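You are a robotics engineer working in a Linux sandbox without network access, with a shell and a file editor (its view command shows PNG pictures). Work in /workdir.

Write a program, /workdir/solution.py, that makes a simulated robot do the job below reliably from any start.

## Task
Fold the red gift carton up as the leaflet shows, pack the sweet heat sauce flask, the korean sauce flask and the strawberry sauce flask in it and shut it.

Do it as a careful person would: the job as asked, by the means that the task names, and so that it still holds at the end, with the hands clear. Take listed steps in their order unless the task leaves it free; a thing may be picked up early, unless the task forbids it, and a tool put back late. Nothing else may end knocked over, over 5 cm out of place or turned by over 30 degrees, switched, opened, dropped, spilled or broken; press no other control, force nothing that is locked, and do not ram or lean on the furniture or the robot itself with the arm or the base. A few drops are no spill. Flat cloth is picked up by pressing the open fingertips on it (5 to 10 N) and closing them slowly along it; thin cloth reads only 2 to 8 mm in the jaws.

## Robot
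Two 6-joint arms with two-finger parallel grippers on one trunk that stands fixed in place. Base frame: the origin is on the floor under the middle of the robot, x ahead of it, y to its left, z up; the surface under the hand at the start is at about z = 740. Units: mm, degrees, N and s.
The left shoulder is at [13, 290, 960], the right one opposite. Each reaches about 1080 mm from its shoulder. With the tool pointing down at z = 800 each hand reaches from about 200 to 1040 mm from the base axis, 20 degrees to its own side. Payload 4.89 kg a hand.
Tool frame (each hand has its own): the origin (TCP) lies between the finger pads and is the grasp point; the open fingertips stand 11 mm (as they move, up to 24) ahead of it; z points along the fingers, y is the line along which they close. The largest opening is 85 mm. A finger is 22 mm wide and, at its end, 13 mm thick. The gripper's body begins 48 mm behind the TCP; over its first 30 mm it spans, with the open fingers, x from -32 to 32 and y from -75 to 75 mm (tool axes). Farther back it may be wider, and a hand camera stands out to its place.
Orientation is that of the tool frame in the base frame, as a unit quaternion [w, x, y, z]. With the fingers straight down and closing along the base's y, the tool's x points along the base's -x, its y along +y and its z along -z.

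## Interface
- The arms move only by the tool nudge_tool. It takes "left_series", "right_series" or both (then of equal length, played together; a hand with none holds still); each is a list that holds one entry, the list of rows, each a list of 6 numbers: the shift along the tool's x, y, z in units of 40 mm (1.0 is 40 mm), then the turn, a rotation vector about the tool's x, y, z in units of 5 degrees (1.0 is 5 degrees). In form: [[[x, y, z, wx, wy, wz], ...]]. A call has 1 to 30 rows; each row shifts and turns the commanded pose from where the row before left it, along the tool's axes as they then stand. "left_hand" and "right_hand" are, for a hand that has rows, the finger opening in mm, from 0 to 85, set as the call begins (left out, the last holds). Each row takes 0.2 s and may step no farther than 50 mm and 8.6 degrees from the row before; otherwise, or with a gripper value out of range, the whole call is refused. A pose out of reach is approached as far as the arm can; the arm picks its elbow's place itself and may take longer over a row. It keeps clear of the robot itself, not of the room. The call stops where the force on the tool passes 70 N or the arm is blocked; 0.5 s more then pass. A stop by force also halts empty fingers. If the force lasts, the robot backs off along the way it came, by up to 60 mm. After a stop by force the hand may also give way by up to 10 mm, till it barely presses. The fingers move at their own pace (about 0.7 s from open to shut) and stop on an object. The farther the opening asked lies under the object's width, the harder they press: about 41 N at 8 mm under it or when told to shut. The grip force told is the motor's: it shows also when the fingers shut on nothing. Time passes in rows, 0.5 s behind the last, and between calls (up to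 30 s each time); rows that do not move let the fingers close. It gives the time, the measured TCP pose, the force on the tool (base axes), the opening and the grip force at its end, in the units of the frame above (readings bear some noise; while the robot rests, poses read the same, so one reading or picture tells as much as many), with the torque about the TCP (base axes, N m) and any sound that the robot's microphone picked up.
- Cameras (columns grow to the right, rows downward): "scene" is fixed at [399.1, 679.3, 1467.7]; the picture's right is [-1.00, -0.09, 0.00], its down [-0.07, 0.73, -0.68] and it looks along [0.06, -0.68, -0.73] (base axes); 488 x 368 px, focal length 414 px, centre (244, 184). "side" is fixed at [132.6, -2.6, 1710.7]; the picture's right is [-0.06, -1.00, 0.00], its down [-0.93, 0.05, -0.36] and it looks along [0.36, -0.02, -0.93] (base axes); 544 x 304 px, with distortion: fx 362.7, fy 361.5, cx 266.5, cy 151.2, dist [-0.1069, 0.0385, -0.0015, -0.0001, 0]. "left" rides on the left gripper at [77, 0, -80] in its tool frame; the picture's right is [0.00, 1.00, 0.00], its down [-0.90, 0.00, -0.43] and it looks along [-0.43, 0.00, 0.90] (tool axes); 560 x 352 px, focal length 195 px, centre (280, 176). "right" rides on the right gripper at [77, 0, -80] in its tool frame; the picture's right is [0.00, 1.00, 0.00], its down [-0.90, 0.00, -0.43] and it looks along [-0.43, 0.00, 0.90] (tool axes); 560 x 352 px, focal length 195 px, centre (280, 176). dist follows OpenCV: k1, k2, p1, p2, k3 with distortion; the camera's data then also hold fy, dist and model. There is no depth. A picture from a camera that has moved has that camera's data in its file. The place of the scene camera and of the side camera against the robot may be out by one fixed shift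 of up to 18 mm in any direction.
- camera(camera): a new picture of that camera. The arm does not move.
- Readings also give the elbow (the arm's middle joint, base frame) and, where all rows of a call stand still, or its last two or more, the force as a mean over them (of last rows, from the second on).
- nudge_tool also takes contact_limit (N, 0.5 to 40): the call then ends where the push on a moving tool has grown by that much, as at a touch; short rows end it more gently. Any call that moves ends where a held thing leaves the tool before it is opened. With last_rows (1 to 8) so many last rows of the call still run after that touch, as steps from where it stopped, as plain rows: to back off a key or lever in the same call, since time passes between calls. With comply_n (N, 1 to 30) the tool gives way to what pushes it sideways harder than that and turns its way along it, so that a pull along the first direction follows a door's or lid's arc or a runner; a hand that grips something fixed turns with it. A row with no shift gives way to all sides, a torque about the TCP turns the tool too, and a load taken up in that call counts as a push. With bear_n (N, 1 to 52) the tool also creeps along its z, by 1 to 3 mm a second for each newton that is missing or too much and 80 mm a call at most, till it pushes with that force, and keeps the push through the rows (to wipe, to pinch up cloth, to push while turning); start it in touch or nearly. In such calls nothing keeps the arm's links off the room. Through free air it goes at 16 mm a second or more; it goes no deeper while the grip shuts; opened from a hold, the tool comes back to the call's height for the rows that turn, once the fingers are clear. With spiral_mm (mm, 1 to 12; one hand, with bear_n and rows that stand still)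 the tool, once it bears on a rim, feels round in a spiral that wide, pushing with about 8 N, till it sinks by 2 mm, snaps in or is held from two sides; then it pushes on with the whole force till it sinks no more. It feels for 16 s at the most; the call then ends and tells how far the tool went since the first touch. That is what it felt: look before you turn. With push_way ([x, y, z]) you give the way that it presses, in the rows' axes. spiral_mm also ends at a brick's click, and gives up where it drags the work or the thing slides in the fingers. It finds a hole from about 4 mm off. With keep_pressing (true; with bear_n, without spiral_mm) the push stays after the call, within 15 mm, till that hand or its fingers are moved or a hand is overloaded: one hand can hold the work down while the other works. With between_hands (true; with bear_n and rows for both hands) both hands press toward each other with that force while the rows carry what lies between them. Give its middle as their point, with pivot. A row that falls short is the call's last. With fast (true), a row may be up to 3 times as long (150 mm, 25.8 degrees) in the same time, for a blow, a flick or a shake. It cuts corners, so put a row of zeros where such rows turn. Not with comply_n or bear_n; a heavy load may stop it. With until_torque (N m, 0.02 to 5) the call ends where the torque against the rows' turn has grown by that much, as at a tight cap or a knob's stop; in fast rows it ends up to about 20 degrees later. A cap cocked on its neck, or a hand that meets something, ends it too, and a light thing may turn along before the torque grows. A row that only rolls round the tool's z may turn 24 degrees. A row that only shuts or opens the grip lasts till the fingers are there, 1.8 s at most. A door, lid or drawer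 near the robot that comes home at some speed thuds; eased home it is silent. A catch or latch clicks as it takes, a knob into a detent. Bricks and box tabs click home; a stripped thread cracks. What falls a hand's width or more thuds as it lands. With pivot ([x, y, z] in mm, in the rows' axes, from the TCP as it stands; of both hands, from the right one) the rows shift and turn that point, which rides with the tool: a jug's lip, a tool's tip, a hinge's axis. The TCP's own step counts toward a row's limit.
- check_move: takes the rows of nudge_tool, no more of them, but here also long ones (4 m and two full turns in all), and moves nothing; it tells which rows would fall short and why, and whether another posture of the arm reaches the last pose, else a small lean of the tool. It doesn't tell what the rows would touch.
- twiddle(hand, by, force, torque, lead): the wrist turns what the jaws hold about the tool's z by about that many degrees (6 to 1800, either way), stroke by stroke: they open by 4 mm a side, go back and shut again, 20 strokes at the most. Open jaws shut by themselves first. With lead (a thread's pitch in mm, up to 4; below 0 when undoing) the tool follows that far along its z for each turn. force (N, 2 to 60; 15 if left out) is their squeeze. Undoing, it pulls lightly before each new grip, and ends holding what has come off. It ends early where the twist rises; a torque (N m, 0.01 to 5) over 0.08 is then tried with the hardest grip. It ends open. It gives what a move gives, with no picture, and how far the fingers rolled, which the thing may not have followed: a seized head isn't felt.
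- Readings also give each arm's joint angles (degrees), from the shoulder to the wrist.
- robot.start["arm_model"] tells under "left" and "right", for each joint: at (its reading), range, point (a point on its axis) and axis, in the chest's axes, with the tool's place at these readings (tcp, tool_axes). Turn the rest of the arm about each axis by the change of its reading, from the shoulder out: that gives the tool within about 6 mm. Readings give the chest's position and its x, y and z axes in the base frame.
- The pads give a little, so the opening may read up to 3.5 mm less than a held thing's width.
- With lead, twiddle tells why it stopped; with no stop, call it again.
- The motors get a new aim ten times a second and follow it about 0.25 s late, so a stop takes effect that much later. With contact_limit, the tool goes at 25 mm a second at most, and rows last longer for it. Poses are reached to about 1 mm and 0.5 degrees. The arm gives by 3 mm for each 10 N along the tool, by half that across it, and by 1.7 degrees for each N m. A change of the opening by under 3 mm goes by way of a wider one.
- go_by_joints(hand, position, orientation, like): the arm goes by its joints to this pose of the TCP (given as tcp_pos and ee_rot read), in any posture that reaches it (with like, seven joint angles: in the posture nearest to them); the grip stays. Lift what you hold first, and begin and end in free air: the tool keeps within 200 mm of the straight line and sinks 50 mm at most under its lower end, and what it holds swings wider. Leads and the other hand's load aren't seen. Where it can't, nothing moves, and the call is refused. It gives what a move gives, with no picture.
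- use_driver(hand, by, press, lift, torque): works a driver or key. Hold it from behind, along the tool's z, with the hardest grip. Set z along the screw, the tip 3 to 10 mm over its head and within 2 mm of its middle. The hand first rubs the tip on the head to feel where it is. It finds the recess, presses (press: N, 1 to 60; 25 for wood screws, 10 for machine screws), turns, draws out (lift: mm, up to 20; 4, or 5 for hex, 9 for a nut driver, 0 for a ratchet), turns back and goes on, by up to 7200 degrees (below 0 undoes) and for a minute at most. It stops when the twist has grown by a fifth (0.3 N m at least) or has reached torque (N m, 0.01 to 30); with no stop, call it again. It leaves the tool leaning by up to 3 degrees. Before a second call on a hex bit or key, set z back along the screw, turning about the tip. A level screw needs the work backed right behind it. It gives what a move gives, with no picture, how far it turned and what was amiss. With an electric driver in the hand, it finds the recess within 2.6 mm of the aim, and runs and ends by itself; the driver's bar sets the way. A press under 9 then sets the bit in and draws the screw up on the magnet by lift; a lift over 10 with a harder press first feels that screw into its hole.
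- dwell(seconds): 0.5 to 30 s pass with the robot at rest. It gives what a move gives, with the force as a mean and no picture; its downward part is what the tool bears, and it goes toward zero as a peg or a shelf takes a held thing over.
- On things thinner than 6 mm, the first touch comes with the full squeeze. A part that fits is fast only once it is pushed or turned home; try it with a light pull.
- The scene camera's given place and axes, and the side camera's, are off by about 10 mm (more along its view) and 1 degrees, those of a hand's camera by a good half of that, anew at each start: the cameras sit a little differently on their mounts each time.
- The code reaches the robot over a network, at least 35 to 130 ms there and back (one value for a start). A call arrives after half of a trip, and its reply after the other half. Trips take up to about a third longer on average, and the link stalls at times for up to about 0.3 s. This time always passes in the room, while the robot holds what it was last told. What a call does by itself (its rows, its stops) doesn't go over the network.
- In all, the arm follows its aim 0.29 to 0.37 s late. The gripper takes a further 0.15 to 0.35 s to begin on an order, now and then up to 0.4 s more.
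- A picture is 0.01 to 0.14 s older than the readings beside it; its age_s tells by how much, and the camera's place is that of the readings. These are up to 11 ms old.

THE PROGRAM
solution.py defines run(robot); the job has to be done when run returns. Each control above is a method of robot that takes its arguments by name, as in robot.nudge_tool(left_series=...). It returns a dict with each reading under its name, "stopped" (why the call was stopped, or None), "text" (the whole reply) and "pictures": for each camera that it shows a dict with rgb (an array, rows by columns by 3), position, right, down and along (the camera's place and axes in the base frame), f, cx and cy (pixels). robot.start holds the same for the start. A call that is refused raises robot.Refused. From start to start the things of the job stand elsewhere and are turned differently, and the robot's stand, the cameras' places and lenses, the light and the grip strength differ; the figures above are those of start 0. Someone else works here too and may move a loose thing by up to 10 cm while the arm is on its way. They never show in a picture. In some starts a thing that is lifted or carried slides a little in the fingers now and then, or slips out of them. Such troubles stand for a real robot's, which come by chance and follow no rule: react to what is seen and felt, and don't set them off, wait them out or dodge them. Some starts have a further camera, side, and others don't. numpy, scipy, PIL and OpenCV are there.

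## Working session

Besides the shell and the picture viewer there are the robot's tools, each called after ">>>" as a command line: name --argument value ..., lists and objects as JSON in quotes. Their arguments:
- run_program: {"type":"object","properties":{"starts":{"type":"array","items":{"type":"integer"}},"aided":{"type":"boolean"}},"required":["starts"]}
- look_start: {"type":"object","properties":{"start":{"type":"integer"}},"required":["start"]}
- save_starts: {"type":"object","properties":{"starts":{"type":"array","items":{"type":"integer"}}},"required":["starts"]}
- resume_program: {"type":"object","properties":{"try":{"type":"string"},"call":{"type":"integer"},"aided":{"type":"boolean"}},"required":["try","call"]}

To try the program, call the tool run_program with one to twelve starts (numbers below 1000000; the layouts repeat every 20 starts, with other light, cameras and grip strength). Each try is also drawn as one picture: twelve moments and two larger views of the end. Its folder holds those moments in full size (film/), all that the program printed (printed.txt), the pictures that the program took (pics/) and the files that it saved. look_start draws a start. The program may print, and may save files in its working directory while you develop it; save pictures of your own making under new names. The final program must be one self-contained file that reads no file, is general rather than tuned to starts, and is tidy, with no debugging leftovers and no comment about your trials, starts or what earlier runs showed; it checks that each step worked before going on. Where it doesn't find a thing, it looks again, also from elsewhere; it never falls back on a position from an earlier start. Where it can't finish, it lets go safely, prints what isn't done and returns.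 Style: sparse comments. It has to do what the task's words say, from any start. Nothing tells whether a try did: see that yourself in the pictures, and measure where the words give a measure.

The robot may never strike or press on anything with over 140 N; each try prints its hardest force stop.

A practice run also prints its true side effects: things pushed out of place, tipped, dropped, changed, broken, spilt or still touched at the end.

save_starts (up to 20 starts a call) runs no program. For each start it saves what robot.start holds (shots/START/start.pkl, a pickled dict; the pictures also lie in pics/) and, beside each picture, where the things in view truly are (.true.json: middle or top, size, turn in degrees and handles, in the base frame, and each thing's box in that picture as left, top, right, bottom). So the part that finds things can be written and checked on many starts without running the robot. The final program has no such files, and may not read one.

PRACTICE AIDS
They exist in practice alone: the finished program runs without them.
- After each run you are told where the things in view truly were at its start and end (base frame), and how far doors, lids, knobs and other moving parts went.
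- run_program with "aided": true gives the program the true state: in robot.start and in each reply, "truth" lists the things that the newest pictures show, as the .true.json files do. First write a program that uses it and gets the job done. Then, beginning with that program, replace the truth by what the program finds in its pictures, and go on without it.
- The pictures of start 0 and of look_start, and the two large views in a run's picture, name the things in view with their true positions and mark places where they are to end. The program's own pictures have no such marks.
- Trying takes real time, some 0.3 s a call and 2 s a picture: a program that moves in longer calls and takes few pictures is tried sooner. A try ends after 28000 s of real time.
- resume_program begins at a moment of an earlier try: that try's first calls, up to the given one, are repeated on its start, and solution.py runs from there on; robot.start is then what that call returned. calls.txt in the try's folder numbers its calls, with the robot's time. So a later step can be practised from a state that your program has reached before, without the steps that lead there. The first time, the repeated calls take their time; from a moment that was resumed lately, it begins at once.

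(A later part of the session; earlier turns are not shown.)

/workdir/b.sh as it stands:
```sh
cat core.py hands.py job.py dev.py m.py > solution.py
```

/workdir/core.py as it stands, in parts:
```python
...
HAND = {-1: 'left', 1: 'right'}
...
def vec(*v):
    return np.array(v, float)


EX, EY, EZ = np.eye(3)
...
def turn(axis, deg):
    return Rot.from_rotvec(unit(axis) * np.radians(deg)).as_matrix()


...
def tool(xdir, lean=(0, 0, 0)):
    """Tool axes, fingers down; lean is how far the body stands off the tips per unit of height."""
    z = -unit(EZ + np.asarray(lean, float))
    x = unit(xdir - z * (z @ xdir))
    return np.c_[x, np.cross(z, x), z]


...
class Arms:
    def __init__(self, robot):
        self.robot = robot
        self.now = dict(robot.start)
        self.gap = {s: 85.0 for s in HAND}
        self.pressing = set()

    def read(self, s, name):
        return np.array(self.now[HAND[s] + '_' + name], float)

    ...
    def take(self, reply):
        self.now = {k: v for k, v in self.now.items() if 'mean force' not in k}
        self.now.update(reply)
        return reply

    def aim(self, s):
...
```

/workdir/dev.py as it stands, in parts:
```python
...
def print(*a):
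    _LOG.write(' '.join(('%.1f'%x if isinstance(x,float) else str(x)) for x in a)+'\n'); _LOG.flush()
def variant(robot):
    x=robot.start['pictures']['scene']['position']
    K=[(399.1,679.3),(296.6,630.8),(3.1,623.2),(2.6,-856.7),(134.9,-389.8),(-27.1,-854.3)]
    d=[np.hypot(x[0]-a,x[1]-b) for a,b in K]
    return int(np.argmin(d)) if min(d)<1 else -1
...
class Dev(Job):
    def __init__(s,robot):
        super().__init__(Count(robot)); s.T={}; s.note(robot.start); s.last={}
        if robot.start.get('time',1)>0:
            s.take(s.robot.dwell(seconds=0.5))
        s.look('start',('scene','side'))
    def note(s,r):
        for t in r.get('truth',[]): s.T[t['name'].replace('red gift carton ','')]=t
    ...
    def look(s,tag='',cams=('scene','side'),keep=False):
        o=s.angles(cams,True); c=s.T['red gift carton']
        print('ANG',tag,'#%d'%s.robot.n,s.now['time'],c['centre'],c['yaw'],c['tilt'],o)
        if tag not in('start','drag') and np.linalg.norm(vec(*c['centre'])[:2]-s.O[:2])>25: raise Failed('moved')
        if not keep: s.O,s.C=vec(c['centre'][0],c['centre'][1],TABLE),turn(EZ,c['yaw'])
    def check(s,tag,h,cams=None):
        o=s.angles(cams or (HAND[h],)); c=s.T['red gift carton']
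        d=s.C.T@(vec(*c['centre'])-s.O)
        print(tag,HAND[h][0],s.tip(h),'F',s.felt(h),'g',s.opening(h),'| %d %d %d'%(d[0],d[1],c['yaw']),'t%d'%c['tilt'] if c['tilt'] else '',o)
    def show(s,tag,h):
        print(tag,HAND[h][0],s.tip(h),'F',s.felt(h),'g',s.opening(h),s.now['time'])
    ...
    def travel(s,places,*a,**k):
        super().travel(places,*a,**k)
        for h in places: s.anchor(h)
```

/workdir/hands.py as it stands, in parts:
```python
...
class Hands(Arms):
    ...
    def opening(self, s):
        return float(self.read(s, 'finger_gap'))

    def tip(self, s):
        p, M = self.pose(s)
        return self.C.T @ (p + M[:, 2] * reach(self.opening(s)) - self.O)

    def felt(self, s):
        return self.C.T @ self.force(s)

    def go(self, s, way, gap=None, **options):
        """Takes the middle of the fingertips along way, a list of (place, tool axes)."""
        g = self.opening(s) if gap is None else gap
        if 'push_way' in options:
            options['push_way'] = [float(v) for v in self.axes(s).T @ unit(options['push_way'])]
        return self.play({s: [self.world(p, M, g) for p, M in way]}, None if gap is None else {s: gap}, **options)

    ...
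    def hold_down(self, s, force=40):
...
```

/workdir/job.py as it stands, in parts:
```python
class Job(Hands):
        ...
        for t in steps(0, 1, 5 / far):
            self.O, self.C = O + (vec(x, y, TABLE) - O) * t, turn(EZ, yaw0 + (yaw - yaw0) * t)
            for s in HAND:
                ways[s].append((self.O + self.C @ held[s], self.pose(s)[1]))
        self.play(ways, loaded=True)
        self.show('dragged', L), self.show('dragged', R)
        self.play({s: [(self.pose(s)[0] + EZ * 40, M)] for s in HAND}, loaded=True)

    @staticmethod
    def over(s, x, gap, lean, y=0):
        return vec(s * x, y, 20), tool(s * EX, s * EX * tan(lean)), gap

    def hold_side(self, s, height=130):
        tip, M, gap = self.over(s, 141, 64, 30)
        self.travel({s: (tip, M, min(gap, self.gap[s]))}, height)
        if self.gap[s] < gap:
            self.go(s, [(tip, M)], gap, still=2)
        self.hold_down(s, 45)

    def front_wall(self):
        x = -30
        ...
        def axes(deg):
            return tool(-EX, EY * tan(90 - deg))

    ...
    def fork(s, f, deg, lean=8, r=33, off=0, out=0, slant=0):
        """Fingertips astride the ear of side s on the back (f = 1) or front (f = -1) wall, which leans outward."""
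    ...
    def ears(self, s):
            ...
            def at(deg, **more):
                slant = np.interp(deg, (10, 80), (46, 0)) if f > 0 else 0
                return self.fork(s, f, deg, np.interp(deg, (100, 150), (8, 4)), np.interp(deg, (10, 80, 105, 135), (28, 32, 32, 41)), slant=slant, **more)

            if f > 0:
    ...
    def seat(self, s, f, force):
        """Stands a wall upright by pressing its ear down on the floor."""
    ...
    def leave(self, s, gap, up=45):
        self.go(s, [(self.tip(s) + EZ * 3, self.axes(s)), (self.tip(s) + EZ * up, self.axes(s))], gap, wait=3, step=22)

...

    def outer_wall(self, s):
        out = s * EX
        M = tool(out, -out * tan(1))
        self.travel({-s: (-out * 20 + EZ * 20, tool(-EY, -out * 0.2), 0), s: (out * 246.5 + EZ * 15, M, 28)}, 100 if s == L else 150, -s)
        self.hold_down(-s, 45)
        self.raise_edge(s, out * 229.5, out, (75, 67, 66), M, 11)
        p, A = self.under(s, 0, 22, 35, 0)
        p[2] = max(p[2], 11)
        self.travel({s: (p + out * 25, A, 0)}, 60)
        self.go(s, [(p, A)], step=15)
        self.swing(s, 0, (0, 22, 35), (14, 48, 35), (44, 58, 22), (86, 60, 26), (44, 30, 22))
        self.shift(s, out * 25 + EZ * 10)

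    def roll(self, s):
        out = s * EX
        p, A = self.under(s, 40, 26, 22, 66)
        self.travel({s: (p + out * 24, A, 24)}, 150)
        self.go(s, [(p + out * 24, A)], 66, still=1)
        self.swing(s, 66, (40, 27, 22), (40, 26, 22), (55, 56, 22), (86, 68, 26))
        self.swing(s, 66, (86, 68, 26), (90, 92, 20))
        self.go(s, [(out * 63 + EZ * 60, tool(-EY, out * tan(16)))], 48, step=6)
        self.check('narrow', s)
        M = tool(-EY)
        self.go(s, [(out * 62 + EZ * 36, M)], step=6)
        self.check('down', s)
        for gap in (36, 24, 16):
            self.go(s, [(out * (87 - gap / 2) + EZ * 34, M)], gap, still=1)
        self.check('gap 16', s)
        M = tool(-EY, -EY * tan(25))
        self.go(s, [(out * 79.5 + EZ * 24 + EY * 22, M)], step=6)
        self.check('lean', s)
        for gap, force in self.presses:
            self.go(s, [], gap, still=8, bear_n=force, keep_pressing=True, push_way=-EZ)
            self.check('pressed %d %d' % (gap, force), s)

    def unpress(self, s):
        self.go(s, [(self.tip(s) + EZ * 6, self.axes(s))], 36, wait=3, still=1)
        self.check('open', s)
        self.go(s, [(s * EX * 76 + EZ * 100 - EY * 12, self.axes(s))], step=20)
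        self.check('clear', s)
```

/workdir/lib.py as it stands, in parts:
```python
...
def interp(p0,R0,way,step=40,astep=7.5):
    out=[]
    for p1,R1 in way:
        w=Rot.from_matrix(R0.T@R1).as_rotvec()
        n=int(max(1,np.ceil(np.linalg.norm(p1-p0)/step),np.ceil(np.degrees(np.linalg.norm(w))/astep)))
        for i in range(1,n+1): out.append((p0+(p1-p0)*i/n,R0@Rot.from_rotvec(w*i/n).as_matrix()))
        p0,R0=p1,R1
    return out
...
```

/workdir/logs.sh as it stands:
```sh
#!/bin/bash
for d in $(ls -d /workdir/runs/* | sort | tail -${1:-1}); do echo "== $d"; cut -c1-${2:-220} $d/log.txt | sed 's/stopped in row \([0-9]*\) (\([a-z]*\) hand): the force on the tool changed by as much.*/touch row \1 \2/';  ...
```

```bash
cd /workdir; cut -c1-170 runs/033_start0/log.txt; for s in 20 40 60; do echo == $s; grep -E "ANG|FAIL|STOP|TXT|anchor" runs/033_start$s/log.txt | cut -c1-170; done
```

```text
ANG start #2 0.0 [472.0, 132.0, 741.0] -77.0 0 
dragged l [-123.6   -2.     2.3] F [ 5.1 -4.3 15.6] g 0.0 14.9
dragged r [126.6  -0.5   2.4] F [ 6.6 -0.7 14.6] g 0.0 14.9
ANG drag #12 16.1 [506.0, 215.0, 742.0] -86.0 0 
edge r [ -30.2 -133.1    0.1] F [ 1.3 -9.8  2.5] g 0.0 34.7
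rise 20 r [ -30.2 -128.6   22.8] F [  3.4 -13.6   0.4] g 0.0 | 0 0 -86  fw=19
rise 44 r [ -30.2 -111.6   51.1] F [  1.5 -10.1   5.3] g 0.0 | 0 0 -86  fw=46
rise 59 r [-30.4 -96.2  62.8] F [ 1.4 -7.7  8.3] g 0.0 | 0 0 -86  fw=61
126 r [-27.8 -32.   51.2] F [ 0.1 -2.9  0.5] g 0.0 | 0 0 -86  fw=121 lwt=2
pressed r [-34.7  21.8  18.6] F [ 1.5  4.5 35.1] g 0.0 | 0 1 -86  fw=167 lfe=-79 rfe=-79
free r [-27.6 -89.7  50.7] F [ 0.6  0.5 -0.9] g 0.0 | 0 1 -86  fw=93 lfe=-41 rfe=-41
ANG front #45 71.6 [508.0, 215.0, 742.0] -86.0 0 fw=93 lfe=-41 lwt=2 rfe=-41
edge l [ -0.3 297.5   1.1] F [0.3 8.1 0.2] g 0.0 90.3
rise 20 l [ -0.5 295.5  24. ] F [ 0.4 13.7  1.7] g 0.0 | 0 0 -86  l=6 tf=6
rise 44 l [ -0.6 279.6  45.8] F [-0.8  7.6  3. ] g 0.0 | 0 0 -86  l=0 tf=45
rise 59 l [ -0.5 265.1  55.6] F [-1.1  7.4  8.7] g 0.0 | 0 0 -86  tf=61
flap l [  0.9 273.2  52.4] F [-0.2 -0.1 -0. ] g 49.6 | 0 0 -86  rwt=2 tf=28
pinch l [  1.4 231.2  33.3] F [ 0.1 -2.   0.3] g 2.9 | 0 0 -86  l=4 tf=64
up l [ -0.5 -69.7 156.5] F [4.6 2.2 0.4] g 3.0 | 0 0 -86 t1 bw=127 row=-3 rwt=4 tf=-17
down l [  2.4 131.1 180.6] F [-0.1 -1.4 -2. ] g 3.0 | 0 0 -86 t1 bw=61 row=0 tf=18
slid l [ -1.6 126.2 150. ] F [-0.7 -0.2 -0.7] g 26.1 | 0 0 -86  bw=64 l=2 tf=4
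deep l [ -1.3 121.5 149.2] F [-1.9  1.3  3.2] g 3.1 | 0 0 -86  tf=1
flipped l [ -0.5 113.8 146.2] F [-5.5  3.9  8.8] g 3.1 | 0 0 -86  bw=85 l=-33 tf=-3
153 l [ -0.6  -1.6 136.1] F [-1.8  0.4 29.9] g 3.1 | 0 0 -86  bw=144 l=-57 rbe=-13
pressed l [ -0.3  -2.4 108.2] F [-3.2  2.5 41.5] g 3.5 | 0 0 -86  bw=167 l=-86 rbe=-79 tf=5
back l [ -0.3 111.3 134.3] F [-1.8  0.9  3.2] g 3.5 | 0 0 -86  bw=97 l=-54 rbe=-40
ANG back #96 152.1 [508.0, 216.0, 742.0] -86.0 0 bw=86 fw=93 lbe=-40 l=-41 rbe=-40 rfe=-41 rwt=3
fork l [-108.8   57.    36.8] F [-0.5  0.1  0.1] g 6.5 | 0 0 -86  lbe=-7
154 l [-43.6  36.5  46.2] F [-2.1 -2.4  4. ] g 8.2 | 0 0 -86 t1 bw=75 lbe=142 l=-45 row=-2
free l [-83.5  32.8  90.8] F [ 0.2 -0.1 -0.6] g 9.8 | 0 0 -86  bw=80 lbe=74 row=0
fork l [-106.9  -64.3   43. ] F [-0.8 -0.2  0. ] g 5.3 | 0 0 -86  fw=84 lfe=-19
154 l [-41.7 -37.3  46.9] F [0.3 0.5 0. ] g 5.5 | 0 0 -86  bw=82 fw=80 lfe=149
free l [-82.6 -31.6  87.9] F [ 0.4  0.1 -0.1] g 10.1 | 0 0 -86  lfe=76
ANG left ears #124 200.8 [509.0, 216.0, 742.0] -86.0 0 lbe=74 lfe=76 lwt=2 rbe=-40 rfe=-41 rwt=3
   STOP stopped in row 3 (right hand): the held thing left the tool; the commanded pose is now the measured one
fork r [108.4  57.1  36.9] F [0.3 0.7 0. ] g 6.8 | 0 0 -86  bw=87 rbe=-6 rwt=1
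154 r [43.9 36.4 46.5] F [3.9 0.8 0.3] g 9.0 | 0 0 -86 t1 bw=75 l=-46 rbe=140
free r [84.  32.  91.2] F [ 0.2 -0.2 -0.1] g 10.2 | 0 0 -86  bw=72 rbe=72
fork r [107.6 -64.9  43.5] F [ 0.2 -0.2 -0.3] g 4.1 | 0 0 -86  fw=83 rfe=-18
154 r [ 43.3 -37.5  47.5] F [-0.8 -0.8  1.2] g 5.1 | 0 0 -86  rfe=150
free r [ 81.9 -30.5  88.5] F [-1.4  0.5  0.3] g 10.2 | 0 0 -86  fw=80 rfe=77
ANG right ears #149 242.4 [509.0, 217.0, 742.0] -86.0 0 bw=72 fw=80 lbe=74 lfe=76 lwt=3 rbe=72 rfe=77
edge l [-240.8    1.2    0.2] F [-8.4 -1.   1. ] g 28.3 259.4
rise 20 l [-235.4    1.3   27.3] F [-10.2  -1.6   4.3] g 28.3 | 0 0 -86  liw=12 lwt=11
rise 44 l [-218.3    1.5   51.6] F [-7.9  0.3  5.4] g 28.3 | 0 0 -86  liw=37
rise 59 l [-203.4    2.    61.6] F [-4.8 -2.1  8.2] g 28.6 | 0 0 -86  liw=57 lwt=7
[44. 30. 22.] l [-165.1    0.4   93.2] F [0.3 0.3 0.4] g 0.0 | 0 1 -86  liw=29 low=43 lwt=2
ANG left outer #173 282.0 [511.0, 217.0, 741.0] -86.0 0 bw=71 fw=79 lbe=74 lfe=76 liw=27 low=35 l=-46 rbe=72 rfe=77
edge r [240.6   0.7   0.1] F [8.7 0.6 2.3] g 28.3 299.3
rise 20 r [235.6   0.8  26.6] F [9.9 1.7 2.7] g 28.3 | -1 0 -86  riw=12 rwt=11
rise 44 r [219.    0.7  50.5] F [ 6.1 -1.4  5. ] g 28.3 | 0 0 -86  riw=35 rwt=12
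rise 59 r [201.6   1.   58.5] F [ 1.8 -0.8  0.3] g 28.3 | 0 0 -86  riw=54
[44. 30. 22.] r [164.9   0.3  96.1] F [-0.6  0.4 -0.5] g 0.0 | 0 0 -86  riw=28 row=43
ANG right outer #197 322.7 [511.0, 218.0, 741.0] -86.0 0 bw=70 fw=78 lbe=74 lfe=76 low=35 l=-46 rbe=72 rfe=77 riw=26 row=36
ear r [ 84.9 -32.4  47.4] F [ 2.1  0.7 -0.2] g 2.7 | 0 0 -86  rfe=80 rwt=1
seated r [ 81.7 -21.   42. ] F [ 6.6 -6.8 16.2] g 3.5 | 0 0 -86  fw=92 low=5 rfe=86 row=28
front seated r [ 82.  -20.7  82.6] F [ 0.7  0.2 -0.3] g 24.1 | 0 0 -86  fw=89 low=16 rfe=81
ear r [86.  32.1 50.1] F [2.3 0.1 0.1] g 3.0 | 0 1 -86  rbe=81
seated r [81.8 19.  40.9] F [  7.9 -10.3  23.7] g 3.0 | 0 1 -85  bw=87 rbe=87
ANG walls #217 346.6 [513.0, 218.0, 741.0] -85.0 0 bw=87 fw=89 lbe=74 lfe=76 low=16 rbe=87 rfe=81 riw=26 row=28
[86. 68. 26.] l [-82.8  -0.5  83.1] F [-0.1  0.3  0.7] g 66.5 | 0 2 -82  bw=93 low=0 rbe=90
[90. 92. 20.] l [-68.    0.1  67.8] F [ 0.3  0.3 -0.4] g 66.5 | 0 2 -82  
narrow l [-63.6  -0.2  61.4] F [-3.9 -0.9  2.4] g 48.7 | 0 2 -82  lbe=81 lfe=81
down l [-63.1  -0.   36.3] F [-4.4  0.6  2.8] g 49.3 | 0 2 -82  
gap 16 l [-79.3   1.2  35. ] F [ 0.  -0.8  0.1] g 15.8 | 0 2 -82  lbe=83
lean l [-79.4  22.6  23.4] F [-0.8  0.6  0.5] g 15.8 | 0 2 -82  lfe=80
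pressed 11 45 l [-79.9  22.8   6.7] F [-4.8 -4.8 30.8] g 12.6 | 0 2 -82  lfe=82
pressed 0 40 l [-81.4  23.2   6.8] F [-7.2 -4.9 39.9] g 3.0 | 0 3 -82  lbe=88 lfe=86 rfe=79
ANG left side #242 378.0 [517.0, 218.0, 741.0] -82.0 0 bw=93 lbe=88 lfe=86 rbe=90 rfe=79 riw=26 row=28
[86. 68. 26.] r [83.3  1.1 82.7] F [ 2.2 -0.5  1.3] g 65.4 | 0 -1 -83  rfe=90 riw=49 row=90 rwt=12
[90. 92. 20.] r [67.9  0.4 67.5] F [ 0.7 -1.1  1. ] g 65.4 | 0 -1 -83  riw=76 rwt=15
narrow r [62.5  1.1 61.8] F [ 1.3 -0.7  3.1] g 48.2 | 0 -1 -83  riw=92 rwt=12
down r [62.4 -0.8 36.3] F [ 0.1 -0.2  0.6] g 48.2 | 0 -1 -83  fw=84 riw=122
   STOP stopped in row 2 (right hand): the held thing left the tool; the commanded pose is now the measured one
gap 16 r [77.   0.1 34.1] F [-1.6 -2.4 -0.4] g 18.4 | 0 0 -83  riw=129 rwt=36
   STOP stopped in row 4 (right hand): the held thing left the tool; the commanded pose is now the measured one
lean r [78.1 20.4 24.6] F [-2.6 -2.1  3. ] g 16.5 | 2 0 -82  riw=126 rwt=45
   STOP stopped in row 3 (right hand): the held thing left the tool; the commanded pose is now the measured one
   STOP stopped in row 8 (right hand): the held thing left the tool; the commanded pose is now the measured one
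pressed 11 45 r [80.1 21.5 14.9] F [ 9.1 -0.4  7.5] g 12.8 | 2 0 -82  riw=108 rwt=69
pressed 0 40 r [81.8 21.7 14.6] F [17.  -6.7 39.4] g 9.7 | 1 0 -82  riw=111
   TXT heard: click
open r [80.1 19.3 14.1] F [-0.9  3.9  3.3] g 36.7 | 1 0 -82  bw=91 riw=87 rwt=92
clear r [ 76.6 -13.6  99.2] F [-0.6  0.9  0.7] g 36.7 | 1 0 -82  
ANG right side #273 414.3 [518.0, 217.0, 741.0] -82.0 0 bw=91 fw=84 lbe=88 lfe=86 rbe=90 rfe=89 riw=87 row=90 rwt=92
open l [-79.8  19.5   8. ] F [0.3 0.2 0.3] g 35.7 | -2 -2 -82  lbe=74 lfe=76
clear l [-73.9 -12.2  98.3] F [-1.2  0.2  0.4] g 35.4 | 0 -3 -81  low=8
ANG both #279 423.1 [514.0, 217.0, 741.0] -81.0 0 fw=85 lbe=74 lfe=76 low=8 l=-44 rfe=89 riw=87 row=90 rwt=92
== 20
ANG start #2 0.0 [472.0, 133.0, 741.0] -77.0 0 
ANG drag #12 16.1 [507.0, 214.0, 742.0] -86.0 0 
ANG front #45 70.9 [509.0, 215.0, 742.0] -86.0 0 fw=92 lfe=-40 lwt=2 rfe=-40
ANG back #96 153.9 [510.0, 215.0, 742.0] -86.0 0 bw=86 fw=92 lbe=-40 l=-41 rbe=-40 rfe=-40 rwt=3
ANG left ears #124 202.1 [511.0, 215.0, 742.0] -86.0 0 lbe=74 lfe=77 lwt=2 rbe=-39 rfe=-40 rwt=3
   STOP stopped in row 3 (right hand): the held thing left the tool; the commanded pose is now the measured one
ANG right ears #149 243.3 [512.0, 217.0, 742.0] -85.0 0 bw=64 fw=77 lbe=74 lfe=77 lwt=3 rbe=71 rfe=76
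ANG left outer #173 282.4 [514.0, 218.0, 741.0] -85.0 0 bw=65 fw=77 lbe=74 lfe=77 liw=26 low=36 rbe=71 rfe=76
ANG right outer #197 322.6 [515.0, 218.0, 741.0] -86.0 0 bw=65 fw=77 lbe=74 lfe=77 low=36 rbe=71 rfe=76 riw=26 row=36
ANG walls #217 346.4 [517.0, 218.0, 741.0] -85.0 0 bw=89 fw=88 lbe=73 lfe=77 low=15 rbe=88 rfe=81 riw=26 row=36
ANG left side #244 380.2 [519.0, 219.0, 741.0] -83.0 0 bw=92 fw=88 lbe=93 lfe=88 rbe=86 rfe=76 riw=26 row=24
   STOP stopped in row 2 (right hand): the held thing left the tool; the commanded pose is now the measured one
   STOP stopped in row 2 (right hand): the held thing left the tool; the commanded pose is now the measured one
ANG right side #275 417.3 [520.0, 218.0, 741.0] -83.0 0 bw=90 fw=84 lbe=94 lfe=88 low=2 rbe=86 rfe=81 riw=77 row=51 rwt=38
ANG both #281 426.9 [518.0, 219.0, 741.0] -82.0 0 bw=84 fw=84 lbe=74 lfe=77 low=10 rbe=80 rfe=81 riw=77 row=48 rwt=38
== 40
ANG start #2 0.0 [472.0, 132.0, 741.0] -77.0 0 
ANG drag #12 15.3 [506.0, 214.0, 742.0] -86.0 0 
ANG front #45 69.2 [508.0, 215.0, 742.0] -86.0 0 fw=92 lfe=-40 lwt=2 rfe=-40
ANG back #96 148.3 [509.0, 216.0, 742.0] -86.0 0 bw=84 fw=92 l=-40 rbe=-39 rfe=-40 rwt=4
ANG left ears #124 196.0 [510.0, 216.0, 742.0] -86.0 0 lbe=72 lfe=76 lwt=2 rbe=-39 rfe=-40 rwt=3
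   STOP stopped in row 3 (right hand): the held thing left the tool; the commanded pose is now the measured one
ANG right ears #149 237.3 [512.0, 217.0, 742.0] -85.0 0 bw=66 fw=77 lbe=72 lfe=76 lwt=2 rbe=69 rfe=77
ANG left outer #173 275.9 [515.0, 218.0, 741.0] -86.0 0 bw=66 fw=77 lbe=72 lfe=76 liw=26 low=37 rbe=69 rfe=77
ANG right outer #197 315.5 [516.0, 219.0, 741.0] -86.0 0 bw=66 fw=77 lbe=72 lfe=76 low=37 rbe=69 rfe=77 riw=26 row=36
ANG walls #217 338.4 [517.0, 219.0, 741.0] -86.0 0 bw=81 fw=88 lbe=72 lfe=76 low=23 rbe=87 rfe=82 riw=26 row=36
ANG left side #244 371.2 [523.0, 218.0, 742.0] -82.0 0 bw=93 fw=86 lbe=87 lfe=85 low=2 rbe=90 rfe=77 riw=26 row=28
   STOP stopped in row 1 (right hand): the held thing left the tool; the commanded pose is now the measured one
   STOP stopped in row 2 (right hand): the held thing left the tool; the commanded pose is now the measured one
   STOP stopped in row 2 (right hand): the held thing left the tool; the commanded pose is now the measured one
   STOP stopped in row 9 (right hand): the held thing left the tool; the commanded pose is now the measured one
   TXT heard: click
ANG right side #277 407.0 [524.0, 217.0, 742.0] -82.0 0 bw=91 fw=84 lbe=87 lfe=85 rfe=90 riw=89 row=90 rwt=90
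ANG both #283 416.3 [522.0, 217.0, 741.0] -82.0 0 fw=84 lbe=73 lfe=76 low=7 l=-43 rfe=89 riw=89 row=90 rwt=90
== 60
ANG start #2 0.0 [472.0, 133.0, 741.0] -77.0 0 
ANG drag #12 15.9 [506.0, 213.0, 742.0] -86.0 0 
   STOP stopped in row 1 (left hand): the held thing left the tool; the commanded pose is now the measured one
ANG front #46 72.5 [508.0, 214.0, 742.0] -86.0 0 fw=93 lfe=-40 lwt=2 rfe=-40
   STOP stopped in row 3 (left hand): the held thing left the tool; the commanded pose is now the measured one
ANG back #98 155.3 [509.0, 214.0, 742.0] -86.0 0 bw=85 fw=92 l=-41 rbe=-40 rfe=-40 rwt=3 tf=3
ANG left ears #126 204.6 [510.0, 213.0, 742.0] -85.0 0 lbe=73 lfe=76 lwt=2 rbe=-40 rfe=-40 rwt=3
   STOP stopped in row 3 (right hand): the held thing left the tool; the commanded pose is now the measured one
ANG right ears #151 248.5 [512.0, 214.0, 742.0] -85.0 0 fw=78 lbe=73 lfe=76 lwt=3 rbe=69 rfe=77
   STOP stopped in row 1 (left hand): the held thing left the tool; the commanded pose is now the measured one
   anchor 1.9 [ 0.1  0.  -0.2]
   anchor 1.9 [0. 0. 0.]
ANG left outer #176 290.2 [514.0, 215.0, 741.0] -85.0 0 bw=66 fw=77 lbe=73 lfe=76 liw=27 low=36 rbe=69 rfe=77
ANG right outer #200 330.7 [514.0, 214.0, 741.0] -85.0 0 bw=66 fw=77 lbe=73 lfe=76 low=35 l=-45 rbe=70 rfe=77 riw=26 row=36
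ANG walls #220 354.7 [515.0, 214.0, 741.0] -85.0 0 bw=92 fw=89 lbe=72 lfe=75 low=4 rbe=86 rfe=81 riw=26 row=29
ANG left side #247 387.4 [513.0, 214.0, 741.0] -84.0 0 bw=93 fw=89 lbe=91 lfe=88 rbe=72 rfe=76
ANG right side #276 420.0 [513.0, 213.0, 741.0] -85.0 0 bw=92 fw=89 lbe=91 lfe=89 liw=26 rbe=73 rfe=77
ANG both #282 424.4 [511.0, 215.0, 741.0] -84.0 0 bw=85 fw=89 lbe=73 lfe=76 low=10 rbe=70 rfe=77 row=10
```

```bash
cd /workdir; for s in 20 40; do echo == $s; sed -n '/ANG left side/,$p' runs/033_start$s/log.txt | cut -c1-150; done; for s in 20 40 60; do grep -E "^(154|free) [lr]" runs/033_start$s/log.txt | sed -n '2,3p;6,7p' | cut -c1-150; done; ls runs/033_start0/pics | tail -42 | grep png | tr '\n' ' '
```

```text
== 20
ANG left side #244 380.2 [519.0, 219.0, 741.0] -83.0 0 bw=92 fw=88 lbe=93 lfe=88 rbe=86 rfe=76 riw=26 row=24
[86. 68. 26.] r [81.1 -1.3 82.4] F [2.5 0.4 0.9] g 66.6 | 0 0 -83  bw=90 fw=83 rbe=90 rfe=90 riw=51 row=90 rwt=11
[90. 92. 20.] r [68.1  0.1 68.3] F [ 0.9 -1.6  0.7] g 66.6 | 0 0 -83  riw=75 rwt=14
narrow r [63.6  0.8 61.2] F [-0.1  0.4  1.8] g 48.9 | 0 0 -83  riw=93 row=88
down r [63.3  0.1 36.4] F [0.6 0.5 1.2] g 48.9 | 0 0 -83  riw=124 rwt=11
   STOP stopped in row 2 (right hand): the held thing left the tool; the commanded pose is now the measured one
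   STOP stopped in row 2 (right hand): the held thing left the tool; the commanded pose is now the measured one
gap 16 r [76.9 -0.7 32.7] F [-6.3 -1.   0.5] g 16.5 | 1 0 -83  riw=128 row=90 rwt=40
lean r [79.1 20.7 26.7] F [-5.1 -2.9  1.5] g 16.5 | 1 0 -83  riw=126 rwt=47
pressed 16 45 r [78.6 21.6 13.2] F [-1.1 -4.1 28.6] g 15.6 | 1 0 -83  riw=104 rwt=71
pressed 11 45 r [78.8 21.7 13.1] F [ 0.7 -6.6 45. ] g 14.2 | 1 0 -83  
pressed 0 40 r [79.9 21.9 13.1] F [ 0.6 -3.6 40. ] g 12.1 | 1 0 -83  riw=108
open r [80.3 21.6 15.6] F [-7.2  8.1  9. ] g 35.7 | 1 0 -83  rwt=70
clear r [ 76.3 -14.9  96.6] F [-0.  -0.9 -1.1] g 35.7 | 1 0 -83  rbe=86 rfe=81 riw=77 row=51 rwt=38
ANG right side #275 417.3 [520.0, 218.0, 741.0] -83.0 0 bw=90 fw=84 lbe=94 lfe=88 low=2 rbe=86 rfe=81 riw=77 row=51 rwt=38
open l [-79.1  18.6   8. ] F [ 0.6 -0.5  0.9] g 36.0 | -1 -1 -83  bw=84 lbe=74 lfe=77 rbe=80 row=48
clear l [-76.2 -11.9 100. ] F [-0.3 -1.5 -1. ] g 36.0 | -1 -1 -82  low=10
ANG both #281 426.9 [518.0, 219.0, 741.0] -82.0 0 bw=84 fw=84 lbe=74 lfe=77 low=10 rbe=80 rfe=81 riw=77 row=48 rwt=38
== 40
ANG left side #244 371.2 [523.0, 218.0, 742.0] -82.0 0 bw=93 fw=86 lbe=87 lfe=85 low=2 rbe=90 rfe=77 riw=26 row=28
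[86. 68. 26.] r [82.2  1.1 83.5] F [0.6 0.7 0.9] g 65.8 | 0 0 -82  fw=83 rfe=90 riw=50 row=90 rwt=11
[90. 92. 20.] r [67.5 -0.2 68.5] F [ 0.5 -0.1  1.4] g 66.5 | 0 0 -82  riw=75 rwt=15
narrow r [62.5  0.3 63. ] F [1.  0.1 5.8] g 47.8 | 0 0 -83  riw=94 rwt=9
   STOP stopped in row 1 (right hand): the held thing left the tool; the commanded pose is now the measured one
down r [62.   0.3 38.1] F [-0.7  0.6  3.1] g 47.5 | 0 0 -83  riw=118 rwt=15
   STOP stopped in row 2 (right hand): the held thing left the tool; the commanded pose is now the measured one
gap 16 r [77.2  0.1 33. ] F [-8.8  0.3  0.5] g 17.0 | 0 0 -83  riw=129 rwt=39
   STOP stopped in row 2 (right hand): the held thing left the tool; the commanded pose is now the measured one
lean r [78.  20.7 25.4] F [-3.1 -2.1  2.8] g 16.1 | 1 0 -82  riw=126 rwt=45
   STOP stopped in row 9 (right hand): the held thing left the tool; the commanded pose is now the measured one
   TXT heard: click
pressed 13 45 r [79.3 21.6 13.2] F [4.5 0.1 2.4] g 12.9 | 1 0 -82  bw=91 riw=91
pressed 10 45 r [79.5 21.9 12.2] F [12.8 -5.9 37.1] g 12.1 | 1 0 -82  
pressed 0 40 r [81.2 21.9 11.9] F [15.3 -6.8 40.4] g 9.5 | 1 0 -82  
open r [79.8 20.3 13.8] F [-3.4  6.2  5.2] g 36.4 | 1 0 -82  
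clear r [ 76.  -14.5  98.2] F [-0.2 -0.1  0.3] g 36.4 | 1 0 -82  rwt=90
ANG right side #277 407.0 [524.0, 217.0, 742.0] -82.0 0 bw=91 fw=84 lbe=87 lfe=85 rfe=90 riw=89 row=90 rwt=90
open l [-81.5  17.6   8.2] F [-0.1 -0.1  1. ] g 35.5 | 0 -1 -82  lbe=73 lfe=76
clear l [-76.2 -12.2  99.8] F [0.1 0.1 0.4] g 35.5 | 0 -1 -82  low=7
ANG both #283 416.3 [522.0, 217.0, 741.0] -82.0 0 fw=84 lbe=73 lfe=76 low=7 l=-43 rfe=89 riw=89 row=90 rwt=90
154 l [-43.6  35.7  47.4] F [-1.8 -1.8  4.1] g 7.3 | 0 0 -86  bw=77 lbe=142 l=-44 row=-2
free l [-82.1  32.   90.6] F [-0.6 -0.3  0.1] g 9.7 | 0 0 -86  bw=80 lbe=74 row=0
154 r [45.4 33.5 42. ] F [ 3.  -4.7 -0.4] g 10.4 | 0 1 -85 t1 bw=75 rbe=134
free r [82.4 31.7 92.3] F [ 0.  -0.9 -0.4] g 9.4 | 0 1 -85  bw=64 rbe=71
154 l [-44.3  36.1  46.3] F [-2.4 -2.9  3.6] g 8.0 | 0 0 -86 t1 bw=76 lbe=141 l=-45 row=-2
free l [-82.   31.3  90.1] F [ 0.1  0.3 -0.1] g 9.7 | 0 0 -86  bw=80 lbe=73 row=0
154 r [46.  32.7 43.4] F [ 7.2 -6.7 -0.4] g 9.6 | 0 2 -85 t1 bw=77 rbe=134
free r [81.6 32.8 91. ] F [ 1.1 -0.3  0.3] g 10.3 | 0 3 -85  bw=66 l=-44 rbe=69
154 l [-44.4  38.   46.6] F [-2.8 -1.   3.8] g 8.3 | 0 0 -85 t1 bw=75 lbe=142 l=-47 row=-3
free l [-82.1  31.1  90.1] F [-0.1 -0.4  0. ] g 10.2 | 1 0 -85  bw=80 lbe=73 row=0
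154 r [44.5 33.  43.6] F [ 3.9 -6.5  0.3] g 10.2 | 0 2 -85 t1 bw=75 l=-45 rbe=134
free r [82.1 32.3 91.3] F [ 0.6 -0.2 -0.2] g 10.4 | 0 2 -85  bw=66 rbe=70
268_left.png 270_left.png 272_left.png 274_scene.png 275_side.png 280_right.png 282_right.png 284_right.png 286_right.png 292_right.png 295_right.png 299_right.png 301_right.png 303_right.png 305_right.png 306_scene.png 307_side.png 309_left.png 311_left.png 312_scene.png 313_side.png 
```

```bash
cd /workdir; python3 - <<'E'
c=open('core.py').read()
c=c.replace("        self.pressing = set()\n","        self.pressing = set()\n        self.clicks = 0\n")
c=c.replace("        self.now.update(reply)\n","        self.now.update(reply)\n        self.clicks += 'click' in reply['text']\n")
open('core.py','w').write(c)
j=open('job.py').read()
a=j.index("        for gap, force in self.presses:"); b=j.index("    def unpress")
j=j[:a]+'''
    def bear(self, s, gap, force):
        for _ in range(3):
            self.go(s, [], gap, still=6, bear_n=force, keep_pressing=True, push_way=-EZ)
            if self.felt(s)[2] > 0.7 * force or self.clicks:
                break
        self.check('pressed %d %d' % (gap, force), s)

    def latch(self, s, forces=(20, 28, 14, 35)):
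        """Bears on the fold with the palm while the fingers sweep the tab over its slot."""
        self.clicks = 0
        for force in forces:
            for gap, f in ((17, force), (6, force), (12.5, 48)):
                self.bear(s, gap, f)
                if self.clicks:
                    return True
            self.go(s, [(self.tip(s) + EZ * 4, self.axes(s))], 17, wait=1, still=1, loaded=True)
            self.check('again', s)
            if self.clicks:
                return True
        return False

'''+j[b:]
j=j.replace("""                return self.fork(s, f, deg, np.interp(deg, (100, 150), (8, 4)), np.interp(deg, (10, 80, 105, 135), (28, 32, 32, 41)), slant=slant, **more)
""","""                p, M = self.fork(s, f, deg, np.interp(deg, (100, 150), (8, 4)), np.interp(deg, (10, 80, 105, 135), (28, 32, 32, 41)), slant=slant, **more)
                return p, turn(EX, np.interp(deg, (90, 135), (0, 16)) * (f > 0)) @ M
""")
j=j.replace("(-out * 20 + EZ * 20, tool(-EY, -out * 0.2), 0), s:","self.floor(-s), s:")
j=j.replace("    def outer_wall(self, s):","""    @staticmethod
    def floor(s):
        return vec(s * 30, 0, 20), tool(-EY, s * EX * 0.25), 0

    def outer_wall(self, s):""")
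open('job.py','w').write(j)
d=open('dev.py').read()
d=d.replace("            s.take(s.robot.dwell(seconds=0.5))\n","            s.take(s.robot.dwell(seconds=0.5))\n            s.gap={h:(0 if s.opening(h)<4 else s.opening(h)) for h in HAND}; s.pressing={h for h in HAND if s.felt(h)[2]>12}\n")
open('dev.py','w').write(d)
E
cat > m.py <<'E'

def run(robot):
  b=Dev(robot); v=variant(robot)
  b.hard=45
  try:
    b.show('L',L); b.show('R',R)
    b.travel({L:b.floor(L)},20); b.hold_down(L,45); b.look('held')
    b.roll(R); ok=b.latch(R,(20,28)); b.look('right side')
    if not ok:
        b.go(R,[(b.tip(R)+EZ*2,b.axes(R))],17,loaded=True)
        b.seat(L,-1,10); b.leave(L,24); b.check('front seated',L)
        b.seat(L,1,10); b.look('walls')
        ok=b.latch(R); b.leave(L,24); b.look('right side')
    if ok:
        b.bear(R,0,35)
        b.roll(L); ok=b.latch(L); b.unpress(L); b.look('left side'); b.unpress(R); b.look('both')
  except Failed as e: print('FAILED',e)
E
./b.sh; python3 -c "import solution"; sed -n 195,199p runs/033_start0/calls.txt
```

```text
195 322.7 s nudge_tool
196 322.8 s camera
197 322.9 s camera
198 325.1 s nudge_tool
199 326.1 s go_by_joints
```

>>> resume_program --try "033_start0" --call 197 --aided true

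```text
start 0: the program crashed; ended at 326 s after 3 calls; force stops 0; side effects: gift box is still touched; picture: runs/034_start0/film.png
truly, at the start (base frame, mm): red gift carton middle [472.0, 132.0, 741.0], turned -77.0 degrees; sweet heat sauce flask middle [569.0, -274.0, 752.0], turned 79.0 degrees; red gift carton inside top [476.0, 133.0, 743.0], turned -77.0 degrees; korean sauce flask middle [490.0, -254.0, 752.0], turned 72.0 degrees; strawberry sauce flask middle [410.0, -234.0, 752.0], turned 78.0 degrees; gift carton leaflet middle [803.0, -158.0, 873.0], turned -85.0 degrees; red gift carton right back ear middle [578.0, 52.0, 741.0], turned to 0.0 degrees (shut 90.0, open 0.0); red gift carton back wall middle [557.0, 152.0, 741.0], turned to -0.0 degrees (shut 90.0, open 0.0); red gift carton right outer wall middle [499.0, 16.0, 741.0], turned to 0.0 degrees (shut 90.0, open 0.0); red gift carton right lid wing middle [661.0, 76.0, 741.0], turned to 0.0 degrees (shut 90.0, open 0.0); red gift carton lid middle [640.0, 171.0, 741.0], turned to -0.0 degrees (shut 90.0, open 0.0); cream flask tray middle [489.0, -257.0, 747.0], turned 76.0 degrees; red gift carton right wall top middle [507.0, -21.0, 741.0], turned to -0.0 degrees (shut 90.0, open 0.0); red gift carton left back ear middle [532.0, 252.0, 741.0], turned to 0.0 degrees (shut 90.0, open 0.0); red gift carton right inner wall middle [516.0, -58.0, 741.0], turned to -0.0 degrees (shut 90.0, open 0.0); red gift carton right front ear middle [412.0, 13.0, 741.0], turned to -0.0 degrees (shut 90.0, open 0.0)
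truly, at the end (base frame, mm): red gift carton middle [514.0, 219.0, 741.0], turned -86.0 degrees; sweet heat sauce flask middle [569.0, -274.0, 752.0], turned 79.0 degrees; red gift carton inside top [518.0, 219.0, 743.0], turned -86.0 degrees; korean sauce flask middle [490.0, -254.0, 752.0], turned 72.0 degrees; strawberry sauce flask middle [410.0, -234.0, 752.0], turned 78.0 degrees; red gift carton right inner wall middle [527.0, 56.0, 816.0], turned to 27.4 degrees (shut 90.0, open 0.0); red gift carton front wall middle [456.0, 214.0, 776.0], turned to 78.6 degrees (shut 90.0, open 0.0); red gift carton back wall middle [579.0, 224.0, 774.0], turned to 67.8 degrees (shut 90.0, open 0.0); red gift carton left front ear middle [471.0, 300.0, 779.0], turned to 78.1 degrees (shut 90.0, open 0.0); red gift carton left back ear middle [552.0, 309.0, 781.0], turned to 72.8 degrees (shut 90.0, open 0.0); red gift carton left outer wall middle [505.0, 331.0, 762.0], turned to 35.4 degrees (shut 90.0, open 0.0); red gift carton right wall top middle [526.0, 74.0, 783.0], turned to 1.4 degrees (shut 90.0, open 0.0); red gift carton right front ear middle [485.0, 131.0, 779.0], turned to 77.7 degrees (shut 90.0, open 0.0); red gift carton right back ear middle [566.0, 134.0, 781.0], turned to 68.5 degrees (shut 90.0, open 0.0); red gift carton left wall top middle [503.0, 362.0, 785.0], turned to 1.3 degrees (shut 90.0, open 0.0); red gift carton right outer wall middle [523.0, 106.0, 762.0], turned to 34.1 degrees (shut 90.0, open 0.0)
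truly, parts that move: red gift carton right back ear turns from 90 (shut) to 0 (open) degrees: 0 at the start, -78.8 to 132.7 on the way, 68.5 at the end; red gift carton back wall turns from 90 (shut) to 0 (open) degrees: -0 at the start, -0.1 to 166.6 on the way, 67.8 at the end; red gift carton right outer wall turns from 90 (shut) to 0 (open) degrees: 0 at the start, -5.4 to 42 on the way, 34.1 at the end; red gift carton right lid wing turns from 90 (shut) to 0 (open) degrees: 0 at the start, 0 to 0.1 on the way, 0 at the end; red gift carton lid turns from 90 (shut) to 0 (open) degrees: -0 at the start, -84.3 to 5.7 on the way, -42.5 at the end; red gift carton right wall top turns from 90 (shut) to 0 (open) degrees: -0 at the start, -0 to 12.8 on the way, 1.4 at the end; red gift carton left back ear turns from 90 (shut) to 0 (open) degrees: 0 at the start, -40 to 140.1 on the way, 72.8 at the end; red gift carton right inner wall turns from 90 (shut) to 0 (open) degrees: -0 at the start, -0.1 to 58.1 on the way, 27.4 at the end
Traceback (most recent call last):
  File "solution.py", line 573, in run
    b=Dev(robot); v=variant(robot)
                    ~~~~~~~^^^^^^^
  File "solution.py", line 512, in variant
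    x=robot.start['pictures']['scene']['position']
      ~~~~~~~~~~~~~~~~~~~~~~~^^^^^^^^^
KeyError: 'scene'
```

```bash
cd /workdir; ./logs.sh 1 170
```

```text
== /workdir/runs/034_start0
ANG start #3 325.9 [514.0, 219.0, 741.0] -86.0 0 bw=68 fw=79 lbe=73 lfe=78 low=35 rbe=68 rfe=78 riw=27 row=34
```

```bash
cd /workdir; sed -i "s/^def variant(robot):/def variant(robot):\n    if 'scene' not in robot.start.get('pictures',{}): return 0/" dev.py; ./b.sh
```

```text
(no output)
```

>>> resume_program --try "033_start0" --call 197 --aided true

```text
start 0: the program ran to its end; ended at 425 s after 88 calls; force stops 0; side effects: none; picture: runs/035_start0/film.png
truly, at the start (base frame, mm): red gift carton middle [472.0, 132.0, 741.0], turned -77.0 degrees; sweet heat sauce flask middle [569.0, -274.0, 752.0], turned 79.0 degrees; red gift carton inside top [476.0, 133.0, 743.0], turned -77.0 degrees; korean sauce flask middle [490.0, -254.0, 752.0], turned 72.0 degrees; strawberry sauce flask middle [410.0, -234.0, 752.0], turned 78.0 degrees; gift carton leaflet middle [803.0, -158.0, 873.0], turned -85.0 degrees; red gift carton right back ear middle [578.0, 52.0, 741.0], turned to 0.0 degrees (shut 90.0, open 0.0); red gift carton back wall middle [557.0, 152.0, 741.0], turned to -0.0 degrees (shut 90.0, open 0.0); red gift carton right outer wall middle [499.0, 16.0, 741.0], turned to 0.0 degrees (shut 90.0, open 0.0); red gift carton right lid wing middle [661.0, 76.0, 741.0], turned to 0.0 degrees (shut 90.0, open 0.0); red gift carton lid middle [640.0, 171.0, 741.0], turned to -0.0 degrees (shut 90.0, open 0.0); cream flask tray middle [489.0, -257.0, 747.0], turned 76.0 degrees; red gift carton right wall top middle [507.0, -21.0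, 741.0], turned to -0.0 degrees (shut 90.0, open 0.0); red gift carton left back ear middle [532.0, 252.0, 741.0], turned to 0.0 degrees (shut 90.0, open 0.0); red gift carton right inner wall middle [516.0, -58.0, 741.0], turned to -0.0 degrees (shut 90.0, open 0.0); red gift carton right front ear middle [412.0, 13.0, 741.0], turned to -0.0 degrees (shut 90.0, open 0.0)
truly, at the end (base frame, mm): red gift carton middle [515.0, 220.0, 741.0], turned -86.0 degrees; sweet heat sauce flask middle [569.0, -274.0, 752.0], turned 79.0 degrees; red gift carton inside top [519.0, 221.0, 743.0], turned -86.0 degrees; korean sauce flask middle [490.0, -254.0, 752.0], turned 72.0 degrees; strawberry sauce flask middle [410.0, -234.0, 752.0], turned 78.0 degrees; red gift carton right wall top middle [520.0, 140.0, 813.0], turned to 87.4 degrees (shut 90.0, open 0.0); red gift carton left wall top middle [509.0, 301.0, 813.0], turned to 85.8 degrees (shut 90.0, open 0.0); red gift carton right front ear middle [487.0, 138.0, 778.0], turned to 89.4 degrees (shut 90.0, open 0.0); red gift carton right inner wall middle [520.0, 144.0, 778.0], turned to 92.0 degrees (shut 90.0, open 0.0); red gift carton left front ear middle [477.0, 298.0, 778.0], turned to 89.4 degrees (shut 90.0, open 0.0); red gift carton right outer wall middle [521.0, 137.0, 777.0], turned to 89.5 degrees (shut 90.0, open 0.0); red gift carton left inner wall middle [510.0, 297.0, 778.0], turned to 93.6 degrees (shut 90.0, open 0.0); red gift carton left outer wall middle [509.0, 304.0, 777.0], turned to 89.5 degrees (shut 90.0, open 0.0); red gift carton right back ear middle [565.0, 143.0, 782.0], turned to 89.2 degrees (shut 90.0, open 0.0); red gift carton left back ear middle [554.0, 303.0, 782.0],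 turned to 89.3 degrees (shut 90.0, open 0.0); red gift carton front wall middle [459.0, 217.0, 776.0], turned to 83.1 degrees (shut 90.0, open 0.0)
truly, parts that move: red gift carton right back ear turns from 90 (shut) to 0 (open) degrees: 0 at the start, 0 to 91.6 on the way, 89.2 at the end; red gift carton back wall turns from 90 (shut) to 0 (open) degrees: -0 at the start, -0 to 67.8 on the way, 66.4 at the end; red gift carton right outer wall turns from 90 (shut) to 0 (open) degrees: 0 at the start, 0 to 90.9 on the way, 89.5 at the end; red gift carton right lid wing turns from 90 (shut) to 0 (open) degrees: 0 at the start, 0 to 0 on the way, 0 at the end; red gift carton lid turns from 90 (shut) to 0 (open) degrees: -0 at the start, -0 to -0 on the way, -0 at the end; red gift carton right wall top turns from 90 (shut) to 0 (open) degrees: -0 at the start, -0 to 87.9 on the way, 87.4 at the end; red gift carton left back ear turns from 90 (shut) to 0 (open) degrees: 0 at the start, 0 to 90.1 on the way, 89.3 at the end; red gift carton right inner wall turns from 90 (shut) to 0 (open) degrees: -0 at the start, -0 to 134.5 on the way, 92 at the end
```

```bash
cd /workdir; ./logs.sh 1 170
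```

```text
== /workdir/runs/035_start0
ANG start #3 325.9 [514.0, 219.0, 741.0] -86.0 0 bw=68 fw=79 lbe=73 lfe=78 low=35 rbe=68 rfe=78 riw=27 row=34
L l [-16.6  -0.5   2.2] F [-0.2 -5.2 45.6] g 0.2 325.9
R r [190.8  -3.3 104.6] F [ 0.  -0.2  0.1] g 0.0 325.9
ANG held #10 333.4 [514.0, 219.0, 741.0] -86.0 0 bw=68 fw=79 lbe=73 lfe=78 liw=26 low=35 rbe=68 rfe=78 riw=27
[86. 68. 26.] r [81.4 -0.7 83. ] F [-0.1  0.5  1. ] g 66.4 | 0 0 -86  rbe=90 rfe=90 riw=51 row=90 rwt=11
[90. 92. 20.] r [69.3  0.7 68.1] F [0.3 0.5 1.3] g 66.7 | 0 0 -86  rbe=92 rfe=93 riw=75 rwt=14
narrow r [63.   0.2 60.2] F [-0.5 -0.1  1.8] g 48.7 | 0 0 -86  rbe=89 rfe=89 riw=95 row=89
down r [61.7 -0.2 36.7] F [ 1.4 -0.6  0.4] g 48.7 | 0 0 -86  riw=124 rwt=10
   STOP stopped in row 2 (right hand): the held thing left the tool; the commanded pose is now the measured one
gap 16 r [76.1  0.  33.3] F [-7.5  2.6 -0.1] g 17.5 | 0 0 -86  riw=126 row=90 rwt=41
   STOP stopped in row 1 (right hand): the held thing left the tool; the commanded pose is now the measured one
lean r [78.4 20.9 24.1] F [-4.1 -2.5  2. ] g 16.6 | 0 0 -86  riw=124 rwt=50
pressed 17 20 r [79.4 21.7 14.5] F [-1.  -2.3 19.4] g 15.9 | 0 1 -86  riw=112 rwt=64
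pressed 6 20 r [80.4 21.8 14.2] F [ 3.  -0.2 20.5] g 9.5 | 0 1 -86  riw=114 rwt=66
pressed 12 48 r [78.4 21.9 13.3] F [ 3.3 -3.6 38.5] g 12.9 | 0 1 -86  riw=108 rwt=69
again r [78.  22.  13.4] F [ 3.1 -4.2 39. ] g 16.8 | 0 1 -86  riw=104
pressed 17 28 r [78.1 22.1 13.5] F [ 0.4 -1.6 29.4] g 16.8 | 0 1 -86  fw=80
pressed 6 28 r [79.9 22.  13.4] F [ 2.6 -1.3 28. ] g 10.3 | 0 1 -86  riw=109
   TXT heard: click
pressed 12 48 r [78.5 22.4 12. ] F [ 4.6 -3.2 41.8] g 12.9 | 0 1 -86  riw=97 rwt=82
ANG right side #46 373.9 [516.0, 219.0, 741.0] -86.0 0 bw=67 fw=81 lbe=73 lfe=78 low=35 rbe=89 rfe=90 riw=97 row=90 rwt=82
pressed 0 35 r [80.2 20.4 11.8] F [ 5.2 -1.1 35.4] g 9.8 | 0 0 -86  rwt=84
[86. 68. 26.] l [-82.9  -1.4  81.9] F [-0.8  0.8  1.4] g 65.4 | 0 1 -86  lbe=90 lfe=90 liw=51 low=90 lwt=11 riw=95
[90. 92. 20.] l [-67.4   1.9  68.3] F [-0.9 -0.7  1.9] g 65.9 | 0 1 -86  liw=76 lwt=14
narrow l [-62.8  -0.2  60.3] F [-0.3  0.7  1. ] g 48.2 | 0 1 -86  liw=95 lwt=12
down l [-63.1   0.4  35.9] F [-0.5  0.8  1. ] g 48.2 | -1 1 -86  liw=125 lwt=10 rwt=86
   STOP stopped in row 2 (left hand): the held thing left the tool; the commanded pose is now the measured one
gap 16 l [-77.8   0.4  33.6] F [ 3.8 -0.2  0.3] g 17.8 | -1 1 -86  lwt=40
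   STOP stopped in row 3 (left hand): the held thing left the tool; the commanded pose is now the measured one
   STOP stopped in row 3 (left hand): the held thing left the tool; the commanded pose is now the measured one
lean l [-78.7  20.5  25. ] F [-0.1 -1.4  2.9] g 16.3 | -1 2 -87  fw=83 lwt=47
pressed 17 20 l [-78.2  21.6  13.4] F [ 2.7 -0.9 20.2] g 18.7 | -2 2 -86  liw=98 lwt=74 riw=93
pressed 6 20 l [-81.6  21.6  13.3] F [-4.2 -0.2 20.3] g 10.7 | -1 2 -86  liw=109 lwt=69 rwt=88
   TXT heard: click
pressed 12 48 l [-80.2  21.3  11.2] F [-4.5 -2.8 39.2] g 12.8 | -1 2 -86  liw=93 lwt=87
open l [-79.6  20.1  13.3] F [-3.8  6.7 10. ] g 36.2 | -1 1 -86  
clear l [-77.4 -14.9 101. ] F [-0.7 -0.2  0.2] g 36.2 | -2 1 -86  
ANG left side #82 419.1 [517.0, 222.0, 742.0] -86.0 0 bw=66 fw=83 lfe=89 liw=94 low=90 lwt=86 rbe=89 rfe=89 riw=93 row=90 rwt=88
open r [81.8 19.1 13.9] F [-0.3  4.3  8.2] g 36.0 | 0 0 -86  
clear r [ 77.  -14.6  98.5] F [-0.6 -0.3 -0.1] g 36.0 | 1 -2 -86  
ANG both #88 424.5 [515.0, 220.0, 741.0] -86.0 0 fw=83 lbe=89 lfe=89 liw=94 low=90 lwt=86 rbe=89 rfe=89 riw=92 row=90 rwt=87
```

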